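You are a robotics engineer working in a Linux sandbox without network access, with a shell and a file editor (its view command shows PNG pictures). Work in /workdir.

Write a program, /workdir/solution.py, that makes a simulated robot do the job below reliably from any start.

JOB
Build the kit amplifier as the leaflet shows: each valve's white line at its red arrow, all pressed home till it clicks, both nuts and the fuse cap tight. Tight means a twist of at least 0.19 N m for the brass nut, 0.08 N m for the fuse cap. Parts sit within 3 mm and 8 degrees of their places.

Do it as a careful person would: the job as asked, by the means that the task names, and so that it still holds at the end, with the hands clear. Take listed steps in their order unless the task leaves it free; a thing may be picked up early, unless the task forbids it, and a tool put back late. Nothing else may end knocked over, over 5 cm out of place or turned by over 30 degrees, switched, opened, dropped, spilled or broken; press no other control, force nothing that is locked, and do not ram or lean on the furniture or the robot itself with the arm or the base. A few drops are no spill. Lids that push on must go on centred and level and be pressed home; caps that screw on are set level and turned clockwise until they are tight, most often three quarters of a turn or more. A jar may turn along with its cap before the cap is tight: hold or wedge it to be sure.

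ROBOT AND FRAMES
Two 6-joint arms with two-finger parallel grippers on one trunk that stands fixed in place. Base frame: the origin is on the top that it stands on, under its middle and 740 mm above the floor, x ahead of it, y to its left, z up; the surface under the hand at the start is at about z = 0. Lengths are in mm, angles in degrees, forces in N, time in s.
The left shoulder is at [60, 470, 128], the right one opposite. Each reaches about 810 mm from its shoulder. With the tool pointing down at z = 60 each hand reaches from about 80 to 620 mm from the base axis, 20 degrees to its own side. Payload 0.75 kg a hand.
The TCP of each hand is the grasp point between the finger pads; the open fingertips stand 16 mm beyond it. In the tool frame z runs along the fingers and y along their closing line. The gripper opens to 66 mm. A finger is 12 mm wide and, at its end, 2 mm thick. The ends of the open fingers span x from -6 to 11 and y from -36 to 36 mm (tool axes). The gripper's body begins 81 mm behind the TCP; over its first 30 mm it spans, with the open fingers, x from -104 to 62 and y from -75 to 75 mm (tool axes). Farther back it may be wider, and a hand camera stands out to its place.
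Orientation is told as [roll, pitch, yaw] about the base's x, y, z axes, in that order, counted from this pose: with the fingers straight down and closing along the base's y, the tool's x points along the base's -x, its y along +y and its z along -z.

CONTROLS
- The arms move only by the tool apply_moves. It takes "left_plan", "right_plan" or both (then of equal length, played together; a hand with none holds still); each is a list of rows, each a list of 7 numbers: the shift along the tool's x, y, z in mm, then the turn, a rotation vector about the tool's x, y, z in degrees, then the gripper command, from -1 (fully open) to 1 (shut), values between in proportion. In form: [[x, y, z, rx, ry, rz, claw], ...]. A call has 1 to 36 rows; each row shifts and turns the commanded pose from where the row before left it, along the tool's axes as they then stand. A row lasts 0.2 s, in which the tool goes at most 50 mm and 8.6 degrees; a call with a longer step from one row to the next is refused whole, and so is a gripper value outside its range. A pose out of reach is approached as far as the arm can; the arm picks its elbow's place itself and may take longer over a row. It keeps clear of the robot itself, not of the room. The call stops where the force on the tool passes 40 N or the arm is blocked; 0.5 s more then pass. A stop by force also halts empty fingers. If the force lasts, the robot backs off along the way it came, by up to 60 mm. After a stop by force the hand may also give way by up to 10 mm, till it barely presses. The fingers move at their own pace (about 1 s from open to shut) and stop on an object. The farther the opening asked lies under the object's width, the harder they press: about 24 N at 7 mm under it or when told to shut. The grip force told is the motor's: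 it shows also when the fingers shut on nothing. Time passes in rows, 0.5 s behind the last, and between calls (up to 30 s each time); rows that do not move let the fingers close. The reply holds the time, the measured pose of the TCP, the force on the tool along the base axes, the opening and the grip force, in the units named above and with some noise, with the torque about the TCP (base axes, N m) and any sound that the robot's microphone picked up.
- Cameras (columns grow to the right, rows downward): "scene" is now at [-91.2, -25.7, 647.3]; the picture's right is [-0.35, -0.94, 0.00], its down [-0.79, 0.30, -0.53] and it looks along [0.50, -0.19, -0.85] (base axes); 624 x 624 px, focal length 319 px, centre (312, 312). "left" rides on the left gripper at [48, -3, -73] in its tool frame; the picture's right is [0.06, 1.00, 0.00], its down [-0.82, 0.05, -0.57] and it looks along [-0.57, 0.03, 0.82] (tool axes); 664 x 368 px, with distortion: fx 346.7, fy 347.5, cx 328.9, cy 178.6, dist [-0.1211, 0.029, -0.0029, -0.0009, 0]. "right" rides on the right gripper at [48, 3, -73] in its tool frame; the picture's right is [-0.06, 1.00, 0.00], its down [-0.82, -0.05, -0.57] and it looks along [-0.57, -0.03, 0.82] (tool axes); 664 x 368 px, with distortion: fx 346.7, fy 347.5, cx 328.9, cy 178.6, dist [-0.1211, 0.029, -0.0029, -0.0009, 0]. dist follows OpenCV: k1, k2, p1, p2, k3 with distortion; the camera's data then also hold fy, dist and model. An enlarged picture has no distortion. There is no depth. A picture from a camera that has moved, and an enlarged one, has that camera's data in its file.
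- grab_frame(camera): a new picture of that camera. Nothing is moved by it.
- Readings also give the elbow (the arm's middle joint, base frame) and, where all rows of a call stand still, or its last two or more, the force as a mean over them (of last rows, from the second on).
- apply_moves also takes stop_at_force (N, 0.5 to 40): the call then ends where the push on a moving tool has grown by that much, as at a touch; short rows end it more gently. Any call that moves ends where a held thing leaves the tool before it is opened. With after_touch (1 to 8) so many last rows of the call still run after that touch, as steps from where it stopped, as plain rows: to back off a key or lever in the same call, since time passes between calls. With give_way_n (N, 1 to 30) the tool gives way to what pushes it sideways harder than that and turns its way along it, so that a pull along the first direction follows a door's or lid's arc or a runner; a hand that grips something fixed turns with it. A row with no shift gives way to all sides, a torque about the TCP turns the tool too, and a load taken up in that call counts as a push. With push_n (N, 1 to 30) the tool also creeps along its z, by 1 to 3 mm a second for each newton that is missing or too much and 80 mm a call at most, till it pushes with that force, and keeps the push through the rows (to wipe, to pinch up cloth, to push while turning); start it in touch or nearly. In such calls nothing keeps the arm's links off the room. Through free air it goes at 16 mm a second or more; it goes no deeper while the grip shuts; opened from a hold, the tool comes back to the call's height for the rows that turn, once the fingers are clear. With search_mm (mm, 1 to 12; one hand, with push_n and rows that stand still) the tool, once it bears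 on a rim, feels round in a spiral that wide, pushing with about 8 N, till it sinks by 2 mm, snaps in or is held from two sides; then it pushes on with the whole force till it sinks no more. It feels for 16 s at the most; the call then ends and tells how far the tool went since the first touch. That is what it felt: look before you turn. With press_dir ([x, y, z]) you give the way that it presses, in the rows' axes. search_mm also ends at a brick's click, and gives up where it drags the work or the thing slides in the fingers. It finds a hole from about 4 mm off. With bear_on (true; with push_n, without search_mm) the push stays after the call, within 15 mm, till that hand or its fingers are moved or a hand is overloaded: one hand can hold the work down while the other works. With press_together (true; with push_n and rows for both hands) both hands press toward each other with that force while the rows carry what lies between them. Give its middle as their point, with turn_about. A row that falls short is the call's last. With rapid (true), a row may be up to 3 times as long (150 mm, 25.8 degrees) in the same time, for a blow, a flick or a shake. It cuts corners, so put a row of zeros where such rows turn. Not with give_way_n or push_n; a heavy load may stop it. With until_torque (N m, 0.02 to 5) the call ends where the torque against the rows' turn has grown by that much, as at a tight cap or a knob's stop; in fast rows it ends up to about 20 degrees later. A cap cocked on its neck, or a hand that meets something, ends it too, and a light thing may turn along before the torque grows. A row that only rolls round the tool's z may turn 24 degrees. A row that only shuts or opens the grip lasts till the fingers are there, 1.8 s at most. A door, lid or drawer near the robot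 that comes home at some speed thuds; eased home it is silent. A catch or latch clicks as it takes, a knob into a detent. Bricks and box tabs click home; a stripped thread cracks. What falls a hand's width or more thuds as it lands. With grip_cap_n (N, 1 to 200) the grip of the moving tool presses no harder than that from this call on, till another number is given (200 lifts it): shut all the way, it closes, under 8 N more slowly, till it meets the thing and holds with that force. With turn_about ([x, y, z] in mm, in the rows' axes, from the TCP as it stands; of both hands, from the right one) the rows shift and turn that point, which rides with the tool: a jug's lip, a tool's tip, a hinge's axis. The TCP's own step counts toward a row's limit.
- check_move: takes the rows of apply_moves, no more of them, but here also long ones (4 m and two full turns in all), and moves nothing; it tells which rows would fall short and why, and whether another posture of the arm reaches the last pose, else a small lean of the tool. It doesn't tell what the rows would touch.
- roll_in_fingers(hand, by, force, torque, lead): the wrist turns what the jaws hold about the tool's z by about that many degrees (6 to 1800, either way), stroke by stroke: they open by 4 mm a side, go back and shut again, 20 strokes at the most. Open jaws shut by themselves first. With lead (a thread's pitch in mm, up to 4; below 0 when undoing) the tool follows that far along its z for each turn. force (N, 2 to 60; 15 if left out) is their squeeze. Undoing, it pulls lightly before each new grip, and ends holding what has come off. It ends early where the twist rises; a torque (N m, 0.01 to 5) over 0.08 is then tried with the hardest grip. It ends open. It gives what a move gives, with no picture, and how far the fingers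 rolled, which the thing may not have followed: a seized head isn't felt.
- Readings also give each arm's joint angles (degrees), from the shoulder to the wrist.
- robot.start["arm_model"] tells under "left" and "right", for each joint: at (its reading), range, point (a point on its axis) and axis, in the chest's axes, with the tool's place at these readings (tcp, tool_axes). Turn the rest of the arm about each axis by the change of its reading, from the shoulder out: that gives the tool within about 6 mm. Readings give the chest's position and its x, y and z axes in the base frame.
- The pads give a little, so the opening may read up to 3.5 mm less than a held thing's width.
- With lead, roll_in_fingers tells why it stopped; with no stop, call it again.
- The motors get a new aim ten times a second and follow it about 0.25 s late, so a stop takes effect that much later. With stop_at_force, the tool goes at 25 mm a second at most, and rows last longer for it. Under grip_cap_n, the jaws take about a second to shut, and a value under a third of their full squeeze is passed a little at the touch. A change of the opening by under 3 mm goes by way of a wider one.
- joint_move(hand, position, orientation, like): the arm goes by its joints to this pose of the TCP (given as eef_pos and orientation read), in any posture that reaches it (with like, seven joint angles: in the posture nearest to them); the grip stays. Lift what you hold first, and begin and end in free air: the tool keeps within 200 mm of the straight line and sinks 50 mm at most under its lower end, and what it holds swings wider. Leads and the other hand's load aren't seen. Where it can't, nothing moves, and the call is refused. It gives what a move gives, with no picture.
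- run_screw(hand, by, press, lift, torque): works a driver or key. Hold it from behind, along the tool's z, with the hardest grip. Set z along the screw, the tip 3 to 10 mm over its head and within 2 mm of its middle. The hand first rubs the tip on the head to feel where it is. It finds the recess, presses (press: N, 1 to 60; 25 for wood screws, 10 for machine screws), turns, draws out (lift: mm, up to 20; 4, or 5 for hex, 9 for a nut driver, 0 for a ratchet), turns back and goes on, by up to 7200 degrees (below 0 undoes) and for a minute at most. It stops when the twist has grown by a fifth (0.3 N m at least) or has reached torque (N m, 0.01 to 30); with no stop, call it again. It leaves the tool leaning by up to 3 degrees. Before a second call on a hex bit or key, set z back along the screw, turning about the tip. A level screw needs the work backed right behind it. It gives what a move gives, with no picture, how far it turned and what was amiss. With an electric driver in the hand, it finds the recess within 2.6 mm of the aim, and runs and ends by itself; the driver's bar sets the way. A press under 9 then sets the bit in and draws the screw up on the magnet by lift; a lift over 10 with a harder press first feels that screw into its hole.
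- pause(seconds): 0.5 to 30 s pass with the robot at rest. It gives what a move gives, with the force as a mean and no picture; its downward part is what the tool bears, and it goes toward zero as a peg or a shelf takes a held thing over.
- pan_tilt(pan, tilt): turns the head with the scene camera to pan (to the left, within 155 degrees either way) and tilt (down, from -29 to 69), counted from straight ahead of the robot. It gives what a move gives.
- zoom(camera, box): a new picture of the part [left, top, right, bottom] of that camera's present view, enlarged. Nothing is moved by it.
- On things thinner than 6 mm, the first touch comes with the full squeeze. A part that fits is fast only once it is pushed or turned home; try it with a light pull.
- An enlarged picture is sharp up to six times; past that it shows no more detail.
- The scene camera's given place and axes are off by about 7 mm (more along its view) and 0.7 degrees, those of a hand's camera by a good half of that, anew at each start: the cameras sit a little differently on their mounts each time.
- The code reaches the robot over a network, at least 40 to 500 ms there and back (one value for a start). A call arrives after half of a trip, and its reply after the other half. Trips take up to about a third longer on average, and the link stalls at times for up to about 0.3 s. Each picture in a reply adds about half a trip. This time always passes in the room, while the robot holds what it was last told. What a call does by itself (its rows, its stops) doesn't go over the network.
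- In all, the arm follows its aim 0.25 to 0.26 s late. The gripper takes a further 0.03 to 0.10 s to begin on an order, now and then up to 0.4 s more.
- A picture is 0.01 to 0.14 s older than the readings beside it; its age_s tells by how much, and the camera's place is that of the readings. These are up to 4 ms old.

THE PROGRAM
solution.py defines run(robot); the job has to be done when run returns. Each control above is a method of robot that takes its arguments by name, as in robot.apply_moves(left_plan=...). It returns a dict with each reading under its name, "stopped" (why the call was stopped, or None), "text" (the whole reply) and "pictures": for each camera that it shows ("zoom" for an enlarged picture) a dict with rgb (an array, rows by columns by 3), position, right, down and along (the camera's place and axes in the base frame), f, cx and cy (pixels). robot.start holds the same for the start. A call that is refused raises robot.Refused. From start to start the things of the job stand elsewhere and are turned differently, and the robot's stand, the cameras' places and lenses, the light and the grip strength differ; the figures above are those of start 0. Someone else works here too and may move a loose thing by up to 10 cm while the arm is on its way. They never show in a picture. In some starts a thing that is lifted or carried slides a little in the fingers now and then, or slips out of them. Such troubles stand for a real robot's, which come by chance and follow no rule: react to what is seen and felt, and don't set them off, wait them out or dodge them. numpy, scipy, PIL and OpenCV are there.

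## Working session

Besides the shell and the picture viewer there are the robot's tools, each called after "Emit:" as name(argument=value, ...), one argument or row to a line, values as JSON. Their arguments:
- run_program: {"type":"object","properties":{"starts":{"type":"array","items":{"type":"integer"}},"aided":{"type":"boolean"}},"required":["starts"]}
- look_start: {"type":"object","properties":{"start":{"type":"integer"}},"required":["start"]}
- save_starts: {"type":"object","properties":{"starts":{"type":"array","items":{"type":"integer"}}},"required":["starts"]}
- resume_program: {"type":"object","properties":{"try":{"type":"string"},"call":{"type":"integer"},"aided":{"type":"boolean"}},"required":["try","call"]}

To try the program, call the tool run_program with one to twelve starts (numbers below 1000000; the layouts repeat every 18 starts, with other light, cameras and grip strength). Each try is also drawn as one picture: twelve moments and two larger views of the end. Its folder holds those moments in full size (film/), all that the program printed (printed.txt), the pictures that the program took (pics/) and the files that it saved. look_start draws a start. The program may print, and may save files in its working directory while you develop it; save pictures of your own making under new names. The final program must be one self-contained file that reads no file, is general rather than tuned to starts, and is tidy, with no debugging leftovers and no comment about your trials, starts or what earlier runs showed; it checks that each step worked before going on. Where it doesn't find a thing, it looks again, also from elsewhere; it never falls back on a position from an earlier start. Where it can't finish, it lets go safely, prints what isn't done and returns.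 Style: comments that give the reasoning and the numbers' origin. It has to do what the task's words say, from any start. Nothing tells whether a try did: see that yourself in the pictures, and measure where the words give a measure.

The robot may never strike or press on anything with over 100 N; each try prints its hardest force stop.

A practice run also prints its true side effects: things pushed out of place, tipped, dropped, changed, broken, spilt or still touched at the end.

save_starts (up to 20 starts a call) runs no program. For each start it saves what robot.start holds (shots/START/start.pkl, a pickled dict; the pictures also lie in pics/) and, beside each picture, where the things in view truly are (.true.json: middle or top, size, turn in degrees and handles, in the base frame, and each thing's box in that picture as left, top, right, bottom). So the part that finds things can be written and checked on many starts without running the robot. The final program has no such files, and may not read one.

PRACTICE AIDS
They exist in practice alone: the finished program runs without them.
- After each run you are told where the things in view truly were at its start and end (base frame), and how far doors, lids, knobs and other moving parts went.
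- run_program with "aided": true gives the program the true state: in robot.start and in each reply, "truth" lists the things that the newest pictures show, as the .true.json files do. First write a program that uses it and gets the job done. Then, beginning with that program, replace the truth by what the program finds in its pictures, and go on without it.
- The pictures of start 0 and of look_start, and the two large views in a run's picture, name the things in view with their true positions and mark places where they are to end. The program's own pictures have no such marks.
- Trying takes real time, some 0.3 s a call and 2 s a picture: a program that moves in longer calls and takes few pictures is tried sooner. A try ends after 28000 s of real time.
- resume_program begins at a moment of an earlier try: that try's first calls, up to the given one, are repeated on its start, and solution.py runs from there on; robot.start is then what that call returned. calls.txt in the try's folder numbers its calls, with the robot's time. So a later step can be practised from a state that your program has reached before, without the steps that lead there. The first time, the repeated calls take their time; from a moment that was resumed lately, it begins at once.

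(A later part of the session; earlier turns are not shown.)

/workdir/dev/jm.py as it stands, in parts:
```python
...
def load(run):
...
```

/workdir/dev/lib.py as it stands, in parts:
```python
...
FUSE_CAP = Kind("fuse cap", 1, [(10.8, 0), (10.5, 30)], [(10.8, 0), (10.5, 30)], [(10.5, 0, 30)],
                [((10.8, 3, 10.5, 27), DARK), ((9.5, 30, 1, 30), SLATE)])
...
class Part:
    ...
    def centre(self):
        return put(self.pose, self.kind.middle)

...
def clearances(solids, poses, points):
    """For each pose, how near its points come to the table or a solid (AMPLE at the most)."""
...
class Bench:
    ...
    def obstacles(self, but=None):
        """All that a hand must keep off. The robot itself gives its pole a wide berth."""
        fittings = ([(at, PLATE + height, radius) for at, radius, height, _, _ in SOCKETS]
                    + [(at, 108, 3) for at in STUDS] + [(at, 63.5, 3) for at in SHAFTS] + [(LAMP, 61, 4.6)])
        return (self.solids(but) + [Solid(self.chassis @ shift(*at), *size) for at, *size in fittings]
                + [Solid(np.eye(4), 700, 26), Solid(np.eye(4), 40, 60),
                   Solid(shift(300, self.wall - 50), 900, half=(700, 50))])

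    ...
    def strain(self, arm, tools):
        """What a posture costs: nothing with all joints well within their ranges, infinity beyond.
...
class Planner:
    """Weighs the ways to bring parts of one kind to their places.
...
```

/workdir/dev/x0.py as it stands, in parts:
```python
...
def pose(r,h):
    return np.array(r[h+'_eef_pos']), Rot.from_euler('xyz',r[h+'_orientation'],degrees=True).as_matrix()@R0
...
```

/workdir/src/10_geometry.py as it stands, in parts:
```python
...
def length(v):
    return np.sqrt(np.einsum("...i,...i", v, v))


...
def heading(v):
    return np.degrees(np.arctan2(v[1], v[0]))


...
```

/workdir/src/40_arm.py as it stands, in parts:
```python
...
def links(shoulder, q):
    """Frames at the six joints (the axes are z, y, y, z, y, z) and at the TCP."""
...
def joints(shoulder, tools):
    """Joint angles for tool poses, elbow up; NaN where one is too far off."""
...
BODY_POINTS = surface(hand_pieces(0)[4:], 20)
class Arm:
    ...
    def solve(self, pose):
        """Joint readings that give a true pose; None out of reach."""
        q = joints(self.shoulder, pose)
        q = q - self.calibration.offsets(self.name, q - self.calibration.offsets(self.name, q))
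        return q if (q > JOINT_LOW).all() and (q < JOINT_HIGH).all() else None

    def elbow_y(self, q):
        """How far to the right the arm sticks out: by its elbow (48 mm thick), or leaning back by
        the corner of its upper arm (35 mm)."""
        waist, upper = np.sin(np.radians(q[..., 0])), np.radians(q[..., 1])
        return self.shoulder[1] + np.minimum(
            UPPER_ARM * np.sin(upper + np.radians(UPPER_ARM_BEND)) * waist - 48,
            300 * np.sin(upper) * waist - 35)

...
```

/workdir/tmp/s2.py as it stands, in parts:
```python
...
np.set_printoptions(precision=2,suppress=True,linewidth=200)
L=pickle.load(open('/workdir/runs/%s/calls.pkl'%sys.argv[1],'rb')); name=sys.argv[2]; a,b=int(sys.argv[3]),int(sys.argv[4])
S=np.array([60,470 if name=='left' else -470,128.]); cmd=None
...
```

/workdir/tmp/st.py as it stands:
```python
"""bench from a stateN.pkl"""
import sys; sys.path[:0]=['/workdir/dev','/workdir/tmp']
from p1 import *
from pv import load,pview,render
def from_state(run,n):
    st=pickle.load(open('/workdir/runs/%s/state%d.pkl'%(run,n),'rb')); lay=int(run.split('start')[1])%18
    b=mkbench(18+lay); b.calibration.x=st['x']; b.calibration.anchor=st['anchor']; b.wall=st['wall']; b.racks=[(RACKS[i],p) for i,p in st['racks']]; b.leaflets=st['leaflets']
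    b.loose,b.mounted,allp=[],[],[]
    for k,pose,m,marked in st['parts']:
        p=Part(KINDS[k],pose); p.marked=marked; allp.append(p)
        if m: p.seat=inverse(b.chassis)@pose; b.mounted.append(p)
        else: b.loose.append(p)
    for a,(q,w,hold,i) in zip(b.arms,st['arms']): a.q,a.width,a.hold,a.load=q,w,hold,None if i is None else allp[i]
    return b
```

Emit:
run_program(
  starts=[155,173,162,164,143,146,171,144],
  aided=true,
)

```text
start 155: the program ran to its end; ended at 505 s after 751 calls; force stops 0; side effects: none; picture: runs/027_start155/film.png
truly, at the start (base frame, mm): amplifier chassis middle [211.0, -126.0, 54.0], turned 86.0 degrees; output transformer middle [409.0, 33.0, 22.0], turned -64.0 degrees; output transformer middle [393.0, 125.0, 22.0], turned -128.0 degrees; fuse middle [310.0, -471.0, 20.0], turned -90.0 degrees; brass nut middle [70.0, 78.0, 7.0], turned 91.0 degrees; brass nut middle [118.0, 84.0, 7.0], turned 149.0 degrees; plug-in capacitor middle [113.0, 230.0, 29.0], turned 74.0 degrees; plug-in capacitor middle [334.0, 303.0, 29.0], turned 43.0 degrees; rectifier valve middle [395.0, -405.0, 57.0], turned -75.0 degrees; small valve middle [253.0, -333.0, 29.0], turned 68.0 degrees; small valve middle [349.0, -447.0, 10.0], turned -161.0 degrees; valve shield middle [366.0, -200.0, 24.0], turned -133.0 degrees; valve shield middle [433.0, -238.0, 24.0], turned -70.0 degrees; power valve middle [395.0, -339.0, 53.0], turned -65.0 degrees; power valve middle [565.0, -407.0, 48.0], turned -93.0 degrees; fuse cap middle [135.0, -575.0, 15.0], turned 28.0 degrees
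truly, at the end (base frame, mm): amplifier chassis middle [211.0, -126.0, 54.0], turned 86.0 degrees; output transformer middle [409.0, 33.0, 22.0], turned -64.0 degrees; output transformer middle [393.0, 125.0, 22.0], turned -128.0 degrees; fuse middle [287.0, -16.0, 70.0], turned 75.0 degrees; brass nut middle [70.0, 78.0, 7.0], turned 91.0 degrees; brass nut middle [118.0, 84.0, 7.0], turned 149.0 degrees; plug-in capacitor middle [113.0, 230.0, 29.0], turned 74.0 degrees; plug-in capacitor middle [334.0, 303.0, 29.0], turned 43.0 degrees; rectifier valve middle [395.0, -405.0, 57.0], turned -75.0 degrees; small valve middle [253.0, -333.0, 29.0], turned 68.0 degrees; small valve middle [349.0, -447.0, 10.0], turned -161.0 degrees; valve shield middle [366.0, -200.0, 24.0], turned -133.0 degrees; valve shield middle [433.0, -238.0, 24.0], turned -70.0 degrees; power valve middle [395.0, -339.0, 53.0], turned -65.0 degrees; power valve middle [565.0, -407.0, 48.0], turned -93.0 degrees; fuse cap middle [135.0, -575.0, 15.0], turned 28.0 degrees
fuse cap: the fuse cap is not where it was seen
fuse cap: the fuse cap is not where it was seen
fuse cap: no way is found to take it to its place
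fuse cap: no way is found to take it to its place
fuse cap: no way is found to take it to its place
fuse cap: no way is found to take it to its place
fuse cap: no way is found to take it to its place
fuse cap: no way is found to take it to its place
fuse cap: no way is found to take it to its place
fuse cap: no way is found to take it to its place
fuse cap: no way is found to take it to its place
fuse cap: no way is found to take it to its place
Not done: fuse cap
real 1111 cpu 195 sim 271 calls 751 began 09:13 rss 450

start 173: the program ran to its end; ended at 690 s after 893 calls; force stops 0; side effects: none; picture: runs/027_start173/film.png
truly, at the start (base frame, mm): amplifier chassis middle [211.0, -126.0, 54.0], turned 86.0 degrees; output transformer middle [409.0, 33.0, 22.0], turned -64.0 degrees; output transformer middle [393.0, 125.0, 22.0], turned -128.0 degrees; fuse middle [310.0, -471.0, 20.0], turned -90.0 degrees; brass nut middle [70.0, 78.0, 7.0], turned 91.0 degrees; brass nut middle [118.0, 84.0, 7.0], turned 149.0 degrees; plug-in capacitor middle [113.0, 230.0, 29.0], turned 74.0 degrees; plug-in capacitor middle [334.0, 303.0, 29.0], turned 43.0 degrees; rectifier valve middle [395.0, -405.0, 57.0], turned -75.0 degrees; small valve middle [253.0, -333.0, 29.0], turned 68.0 degrees; small valve middle [349.0, -447.0, 10.0], turned -161.0 degrees; valve shield middle [366.0, -200.0, 24.0], turned -133.0 degrees; valve shield middle [433.0, -238.0, 24.0], turned -70.0 degrees; power valve middle [395.0, -339.0, 53.0], turned -65.0 degrees; power valve middle [565.0, -407.0, 48.0], turned -93.0 degrees; fuse cap middle [135.0, -575.0, 15.0], turned 28.0 degrees
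truly, at the end (base frame, mm): amplifier chassis middle [211.0, -126.0, 54.0], turned 86.0 degrees; output transformer middle [409.0, 33.0, 22.0], turned -64.0 degrees; output transformer middle [393.0, 125.0, 22.0], turned -128.0 degrees; fuse middle [287.0, -16.0, 70.0], turned 56.0 degrees; brass nut middle [70.0, 78.0, 7.0], turned 91.0 degrees; brass nut middle [118.0, 84.0, 7.0], turned 149.0 degrees; plug-in capacitor middle [113.0, 230.0, 29.0], turned 74.0 degrees; plug-in capacitor middle [334.0, 303.0, 29.0], turned 43.0 degrees; rectifier valve middle [395.0, -405.0, 57.0], turned -75.0 degrees; small valve middle [253.0, -333.0, 29.0], turned 68.0 degrees; small valve middle [349.0, -447.0, 10.0], turned -161.0 degrees; valve shield middle [366.0, -200.0, 24.0], turned -133.0 degrees; valve shield middle [433.0, -238.0, 24.0], turned -70.0 degrees; power valve middle [395.0, -339.0, 53.0], turned -65.0 degrees; power valve middle [565.0, -407.0, 48.0], turned -93.0 degrees; fuse cap middle [135.0, -575.0, 15.0], turned 28.0 degrees
fuse cap: the fuse cap is not where it was seen
fuse cap: the fuse cap is not where it was seen
fuse cap: no way is found to take it to its place
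fuse cap: no way is found to take it to its place
fuse cap: no way is found to take it to its place
fuse cap: no way is found to take it to its place
fuse cap: no way is found to take it to its place
fuse cap: no way is found to take it to its place
fuse cap: no way is found to take it to its place
fuse cap: no way is found to take it to its place
fuse cap: no way is found to take it to its place
fuse cap: no way is found to take it to its place
Not done: fuse cap
real 1312 cpu 210 sim 366 calls 893 began 09:13 rss 453

start 162: the program ran to its end; ended at 410 s after 185 calls; force stops 0; side effects: none; picture: runs/027_start162/film.png
truly, at the start (base frame, mm): amplifier chassis middle [218.0, -177.0, 54.0], turned 2.0 degrees; output transformer middle [380.0, 12.0, 22.0], turned -87.0 degrees; output transformer middle [463.0, 97.0, 22.0], turned 137.0 degrees; fuse middle [310.0, -571.0, 20.0], turned -90.0 degrees; brass nut middle [249.0, -5.0, 7.0], turned 37.0 degrees; brass nut middle [121.0, 102.0, 7.0], turned 0.0 degrees; plug-in capacitor middle [493.0, 181.0, 29.0], turned -6.0 degrees; plug-in capacitor middle [156.0, -23.0, 29.0], turned -178.0 degrees; rectifier valve middle [435.0, -365.0, 51.0], turned 53.0 degrees; small valve middle [306.0, -335.0, 29.0], turned 123.0 degrees; small valve middle [358.0, -515.0, 19.0], turned -20.0 degrees; valve shield middle [363.0, -315.0, 24.0], turned 83.0 degrees; valve shield middle [176.0, -310.0, 24.0], turned 86.0 degrees; power valve middle [451.0, -423.0, 48.0], turned 0.0 degrees; power valve middle [517.0, -609.0, 48.0], turned 44.0 degrees; fuse cap middle [207.0, -534.0, 15.0], turned -130.0 degrees
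truly, at the end (base frame, mm): amplifier chassis middle [218.0, -177.0, 54.0], turned 2.0 degrees; output transformer middle [329.0, -115.0, 72.0], turned 56.0 degrees; output transformer middle [103.0, -123.0, 72.0], turned -75.0 degrees; fuse middle [310.0, -571.0, 20.0], turned -90.0 degrees; brass nut middle [249.0, -5.0, 7.0], turned 37.0 degrees; brass nut middle [121.0, 102.0, 7.0], turned 0.0 degrees; plug-in capacitor middle [493.0, 181.0, 29.0], turned -6.0 degrees; plug-in capacitor middle [156.0, -23.0, 29.0], turned -178.0 degrees; rectifier valve middle [435.0, -365.0, 51.0], turned 53.0 degrees; small valve middle [306.0, -335.0, 29.0], turned 123.0 degrees; small valve middle [358.0, -515.0, 19.0], turned -20.0 degrees; valve shield middle [363.0, -315.0, 24.0], turned 83.0 degrees; valve shield middle [176.0, -310.0, 24.0], turned 86.0 degrees; power valve middle [451.0, -423.0, 48.0], turned 0.0 degrees; power valve middle [517.0, -609.0, 48.0], turned 44.0 degrees; fuse cap middle [207.0, -534.0, 15.0], turned -130.0 degrees
transformer: flipped on purpose
real 718 cpu 103 sim 410 calls 185 began 09:13 rss 414

start 164: the program ran to its end; ended at 280 s after 124 calls; force stops 0; side effects: none; picture: runs/027_start164/film.png
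truly, at the start (base frame, mm): amplifier chassis middle [310.0, -20.0, 54.0], turned -90.0 degrees; output transformer middle [376.0, 278.0, 22.0], turned -59.0 degrees; output transformer middle [113.0, 209.0, 22.0], turned 153.0 degrees; fuse middle [310.0, -371.0, 20.0], turned -90.0 degrees; brass nut middle [65.0, 111.0, 7.0], turned 123.0 degrees; brass nut middle [262.0, 213.0, 7.0], turned 99.0 degrees; plug-in capacitor middle [144.0, -84.0, 29.0], turned 170.0 degrees; plug-in capacitor middle [242.0, 329.0, 29.0], turned -170.0 degrees; rectifier valve middle [322.0, -277.0, 33.0], turned 65.0 degrees; small valve middle [310.0, -239.0, 37.0], turned -110.0 degrees; small valve middle [249.0, -389.0, 11.0], turned 71.0 degrees; valve shield middle [128.0, -188.0, 24.0], turned 150.0 degrees; valve shield middle [491.0, -212.0, 24.0], turned 40.0 degrees; power valve middle [517.0, -281.0, 48.0], turned -46.0 degrees; power valve middle [536.0, -388.0, 48.0], turned 64.0 degrees; fuse cap middle [138.0, -238.0, 15.0], turned -160.0 degrees
truly, at the end (base frame, mm): amplifier chassis middle [310.0, -20.0, 54.0], turned -90.0 degrees; output transformer middle [376.0, 278.0, 22.0], turned -59.0 degrees; output transformer middle [113.0, 209.0, 22.0], turned 153.0 degrees; fuse middle [310.0, -371.0, 20.0], turned -90.0 degrees; brass nut middle [65.0, 111.0, 7.0], turned 123.0 degrees; brass nut middle [262.0, 213.0, 7.0], turned 99.0 degrees; plug-in capacitor middle [372.0, -73.0, 80.0], turned -69.0 degrees; plug-in capacitor middle [372.0, 31.0, 81.0], turned 151.0 degrees; rectifier valve middle [322.0, -277.0, 33.0], turned 65.0 degrees; small valve middle [310.0, -239.0, 37.0], turned -110.0 degrees; small valve middle [249.0, -389.0, 11.0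], turned 71.0 degrees; valve shield middle [128.0, -188.0, 24.0], turned 150.0 degrees; valve shield middle [491.0, -212.0, 24.0], turned 40.0 degrees; power valve middle [517.0, -281.0, 48.0], turned -46.0 degrees; power valve middle [536.0, -388.0, 48.0], turned 64.0 degrees; fuse cap middle [138.0, -238.0, 15.0], turned -160.0 degrees
capacitor: no clear way
real 601 cpu 115 sim 280 calls 124 began 09:13 rss 415

start 143: the program ran to its end; ended at 214 s after 99 calls; force stops 0; side effects: none; picture: runs/027_start143/film.png
truly, at the start (base frame, mm): amplifier chassis middle [296.0, -81.0, 54.0], turned 5.0 degrees; output transformer middle [257.0, 123.0, 22.0], turned 92.0 degrees; output transformer middle [419.0, 107.0, 22.0], turned 138.0 degrees; fuse middle [310.0, -371.0, 20.0], turned -90.0 degrees; brass nut middle [113.0, 83.0, 7.0], turned 107.0 degrees; brass nut middle [190.0, 72.0, 7.0], turned -51.0 degrees; plug-in capacitor middle [245.0, 290.0, 29.0], turned -62.0 degrees; plug-in capacitor middle [330.0, 78.0, 29.0], turned -63.0 degrees; rectifier valve middle [434.0, -306.0, 51.0], turned 174.0 degrees; small valve middle [310.0, -239.0, 37.0], turned -110.0 degrees; small valve middle [310.0, -305.0, 37.0], turned -60.0 degrees; valve shield middle [167.0, -271.0, 24.0], turned -62.0 degrees; valve shield middle [259.0, -277.0, 24.0], turned 79.0 degrees; power valve middle [493.0, -344.0, 48.0], turned 7.0 degrees; power valve middle [355.0, -394.0, 48.0], turned 102.0 degrees; fuse cap middle [259.0, -410.0, 15.0], turned -80.0 degrees
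truly, at the end (base frame, mm): amplifier chassis middle [296.0, -81.0, 54.0], turned 5.0 degrees; output transformer middle [178.0, -34.0, 72.0], turned 58.0 degrees; output transformer middle [403.0, -13.0, 72.0], turned 118.0 degrees; fuse middle [310.0, -371.0, 20.0], turned -90.0 degrees; brass nut middle [113.0, 83.0, 7.0], turned 107.0 degrees; brass nut middle [190.0, 72.0, 7.0], turned -51.0 degrees; plug-in capacitor middle [245.0, 290.0, 29.0], turned -62.0 degrees; plug-in capacitor middle [330.0, 78.0, 29.0], turned -63.0 degrees; rectifier valve middle [434.0, -306.0, 51.0], turned 174.0 degrees; small valve middle [310.0, -239.0, 37.0], turned -110.0 degrees; small valve middle [310.0, -305.0, 37.0], turned -60.0 degrees; valve shield middle [167.0, -271.0, 24.0], turned -62.0 degrees; valve shield middle [259.0, -277.0, 24.0], turned 79.0 degrees; power valve middle [493.0, -344.0, 48.0], turned 7.0 degrees; power valve middle [355.0, -394.0, 48.0], turned 102.0 degrees; fuse cap middle [259.0, -410.0, 15.0], turned -80.0 degrees
real 387 cpu 55 sim 213 calls 99 began 09:13 rss 302

start 146: the program ran to its end; ended at 247 s after 108 calls; force stops 0; side effects: none; picture: runs/027_start146/film.png
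truly, at the start (base frame, mm): amplifier chassis middle [310.0, -20.0, 54.0], turned -90.0 degrees; output transformer middle [376.0, 279.0, 22.0], turned -59.0 degrees; output transformer middle [113.0, 209.0, 22.0], turned 153.0 degrees; fuse middle [310.0, -371.0, 20.0], turned -90.0 degrees; brass nut middle [65.0, 111.0, 7.0], turned 123.0 degrees; brass nut middle [262.0, 214.0, 7.0], turned 99.0 degrees; plug-in capacitor middle [144.0, -83.0, 29.0], turned 171.0 degrees; plug-in capacitor middle [242.0, 329.0, 29.0], turned -170.0 degrees; rectifier valve middle [322.0, -277.0, 33.0], turned 65.0 degrees; small valve middle [310.0, -239.0, 37.0], turned -110.0 degrees; small valve middle [249.0, -389.0, 11.0], turned 71.0 degrees; valve shield middle [128.0, -188.0, 24.0], turned 150.0 degrees; valve shield middle [491.0, -212.0, 24.0], turned 40.0 degrees; power valve middle [517.0, -281.0, 48.0], turned -46.0 degrees; power valve middle [536.0, -388.0, 48.0], turned 64.0 degrees; fuse cap middle [138.0, -238.0, 15.0], turned -160.0 degrees
truly, at the end (base frame, mm): amplifier chassis middle [310.0, -20.0, 54.0], turned -90.0 degrees; output transformer middle [368.0, 93.0, 72.0], turned -151.0 degrees; output transformer middle [369.0, -133.0, 72.0], turned 53.0 degrees; fuse middle [310.0, -371.0, 20.0], turned -90.0 degrees; brass nut middle [65.0, 111.0, 7.0], turned 123.0 degrees; brass nut middle [262.0, 214.0, 7.0], turned 99.0 degrees; plug-in capacitor middle [144.0, -83.0, 29.0], turned 171.0 degrees; plug-in capacitor middle [242.0, 329.0, 29.0], turned -170.0 degrees; rectifier valve middle [322.0, -277.0, 33.0], turned 65.0 degrees; small valve middle [310.0, -239.0, 37.0], turned -110.0 degrees; small valve middle [249.0, -389.0, 11.0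], turned 71.0 degrees; valve shield middle [128.0, -188.0, 24.0], turned 150.0 degrees; valve shield middle [491.0, -212.0, 24.0], turned 40.0 degrees; power valve middle [517.0, -281.0, 48.0], turned -46.0 degrees; power valve middle [536.0, -388.0, 48.0], turned 64.0 degrees; fuse cap middle [138.0, -238.0, 15.0], turned -160.0 degrees
real 524 cpu 96 sim 246 calls 108 began 09:13 rss 305

start 171: the program ran to its end; ended at 701 s after 317 calls; force stops 0; side effects: none; picture: runs/027_start171/film.png
truly, at the start (base frame, mm): amplifier chassis middle [310.0, -70.0, 54.0], turned -90.0 degrees; output transformer middle [37.0, 200.0, 22.0], turned -52.0 degrees; output transformer middle [170.0, -100.0, 22.0], turned -1.0 degrees; fuse middle [310.0, -421.0, 20.0], turned -90.0 degrees; brass nut middle [81.0, -3.0, 7.0], turned -164.0 degrees; brass nut middle [374.0, 163.0, 7.0], turned 66.0 degrees; plug-in capacitor middle [460.0, 50.0, 29.0], turned -106.0 degrees; plug-in capacitor middle [457.0, -164.0, 29.0], turned -48.0 degrees; rectifier valve middle [528.0, -367.0, 51.0], turned 145.0 degrees; small valve middle [310.0, -289.0, 37.0], turned -110.0 degrees; small valve middle [310.0, -355.0, 37.0], turned -60.0 degrees; valve shield middle [455.0, -286.0, 24.0], turned 53.0 degrees; valve shield middle [422.0, -504.0, 24.0], turned 82.0 degrees; power valve middle [357.0, -277.0, 48.0], turned 129.0 degrees; power valve middle [473.0, -471.0, 48.0], turned -9.0 degrees; fuse cap middle [197.0, -424.0, 15.0], turned 117.0 degrees
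truly, at the end (base frame, mm): amplifier chassis middle [310.0, -70.0, 54.0], turned -90.0 degrees; output transformer middle [37.0, 200.0, 22.0], turned -52.0 degrees; output transformer middle [170.0, -100.0, 22.0], turned -1.0 degrees; fuse middle [310.0, -421.0, 20.0], turned -90.0 degrees; brass nut middle [81.0, -3.0, 7.0], turned -164.0 degrees; brass nut middle [374.0, 163.0, 7.0], turned 66.0 degrees; plug-in capacitor middle [460.0, 50.0, 29.0], turned -106.0 degrees; plug-in capacitor middle [457.0, -164.0, 29.0], turned -48.0 degrees; rectifier valve middle [528.0, -367.0, 51.0], turned 145.0 degrees; small valve middle [310.0, -289.0, 37.0], turned -110.0 degrees; small valve middle [310.0, -355.0, 37.0], turned -60.0 degrees; valve shield middle [455.0, -286.0, 24.0], turned 53.0 degrees; valve shield middle [422.0, -504.0, 24.0], turned 82.0 degrees; power valve middle [357.0, -277.0, 48.0], turned 129.0 degrees; power valve middle [473.0, -471.0, 48.0], turned -9.0 degrees; fuse cap middle [197.0, -424.0, 15.0], turned 117.0 degrees
pointer knob: out of reach
pointer knob: the pointer knob is not where it was seen
pointer knob: the pointer knob is not where it was seen
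pointer knob: the pointer knob is not where it was seen
pointer knob: the pointer knob is not where it was seen
pointer knob: the pointer knob is not where it was seen
pointer knob: the pointer knob is not where it was seen
pointer knob: no clear way
pointer knob: no clear way
pointer knob: no clear way
pointer knob: no clear way
pointer knob: no clear way
Not done: pointer knob
real 1251 cpu 269 sim 633 calls 317 began 09:13 rss 459

start 144: the program ran to its end; ended at 310 s after 154 calls; force stops 0; side effects: none; picture: runs/027_start144/film.png
truly, at the start (base frame, mm): amplifier chassis middle [218.0, -177.0, 54.0], turned 2.0 degrees; output transformer middle [380.0, 12.0, 22.0], turned -87.0 degrees; output transformer middle [463.0, 98.0, 22.0], turned 137.0 degrees; fuse middle [310.0, -571.0, 20.0], turned -90.0 degrees; brass nut middle [249.0, -5.0, 7.0], turned 37.0 degrees; brass nut middle [121.0, 102.0, 7.0], turned 0.0 degrees; plug-in capacitor middle [493.0, 181.0, 29.0], turned -5.0 degrees; plug-in capacitor middle [156.0, -23.0, 29.0], turned -178.0 degrees; rectifier valve middle [435.0, -365.0, 51.0], turned 53.0 degrees; small valve middle [306.0, -335.0, 29.0], turned 123.0 degrees; small valve middle [358.0, -514.0, 19.0], turned -20.0 degrees; valve shield middle [363.0, -315.0, 24.0], turned 83.0 degrees; valve shield middle [176.0, -310.0, 24.0], turned 86.0 degrees; power valve middle [452.0, -422.0, 48.0], turned 0.0 degrees; power valve middle [518.0, -609.0, 48.0], turned 44.0 degrees; fuse cap middle [207.0, -534.0, 15.0], turned -130.0 degrees
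truly, at the end (base frame, mm): amplifier chassis middle [218.0, -177.0, 54.0], turned 2.0 degrees; output transformer middle [380.0, 12.0, 22.0], turned -87.0 degrees; output transformer middle [463.0, 98.0, 22.0], turned 137.0 degrees; fuse middle [310.0, -571.0, 20.0], turned -90.0 degrees; brass nut middle [249.0, -5.0, 7.0], turned 37.0 degrees; brass nut middle [121.0, 102.0, 7.0], turned 0.0 degrees; plug-in capacitor middle [493.0, 181.0, 29.0], turned -5.0 degrees; plug-in capacitor middle [156.0, -23.0, 29.0], turned -178.0 degrees; rectifier valve middle [435.0, -365.0, 51.0], turned 53.0 degrees; small valve middle [306.0, -335.0, 29.0], turned 123.0 degrees; small valve middle [358.0, -514.0, 19.0], turned -20.0 degrees; valve shield middle [363.0, -315.0, 24.0], turned 83.0 degrees; valve shield middle [176.0, -310.0, 24.0], turned 86.0 degrees; power valve middle [452.0, -422.0, 48.0], turned 0.0 degrees; power valve middle [518.0, -609.0, 48.0], turned 44.0 degrees; fuse cap middle [207.0, -534.0, 15.0], turned -130.0 degrees
real 577 cpu 83 sim 310 calls 154 began 09:13 rss 305
```

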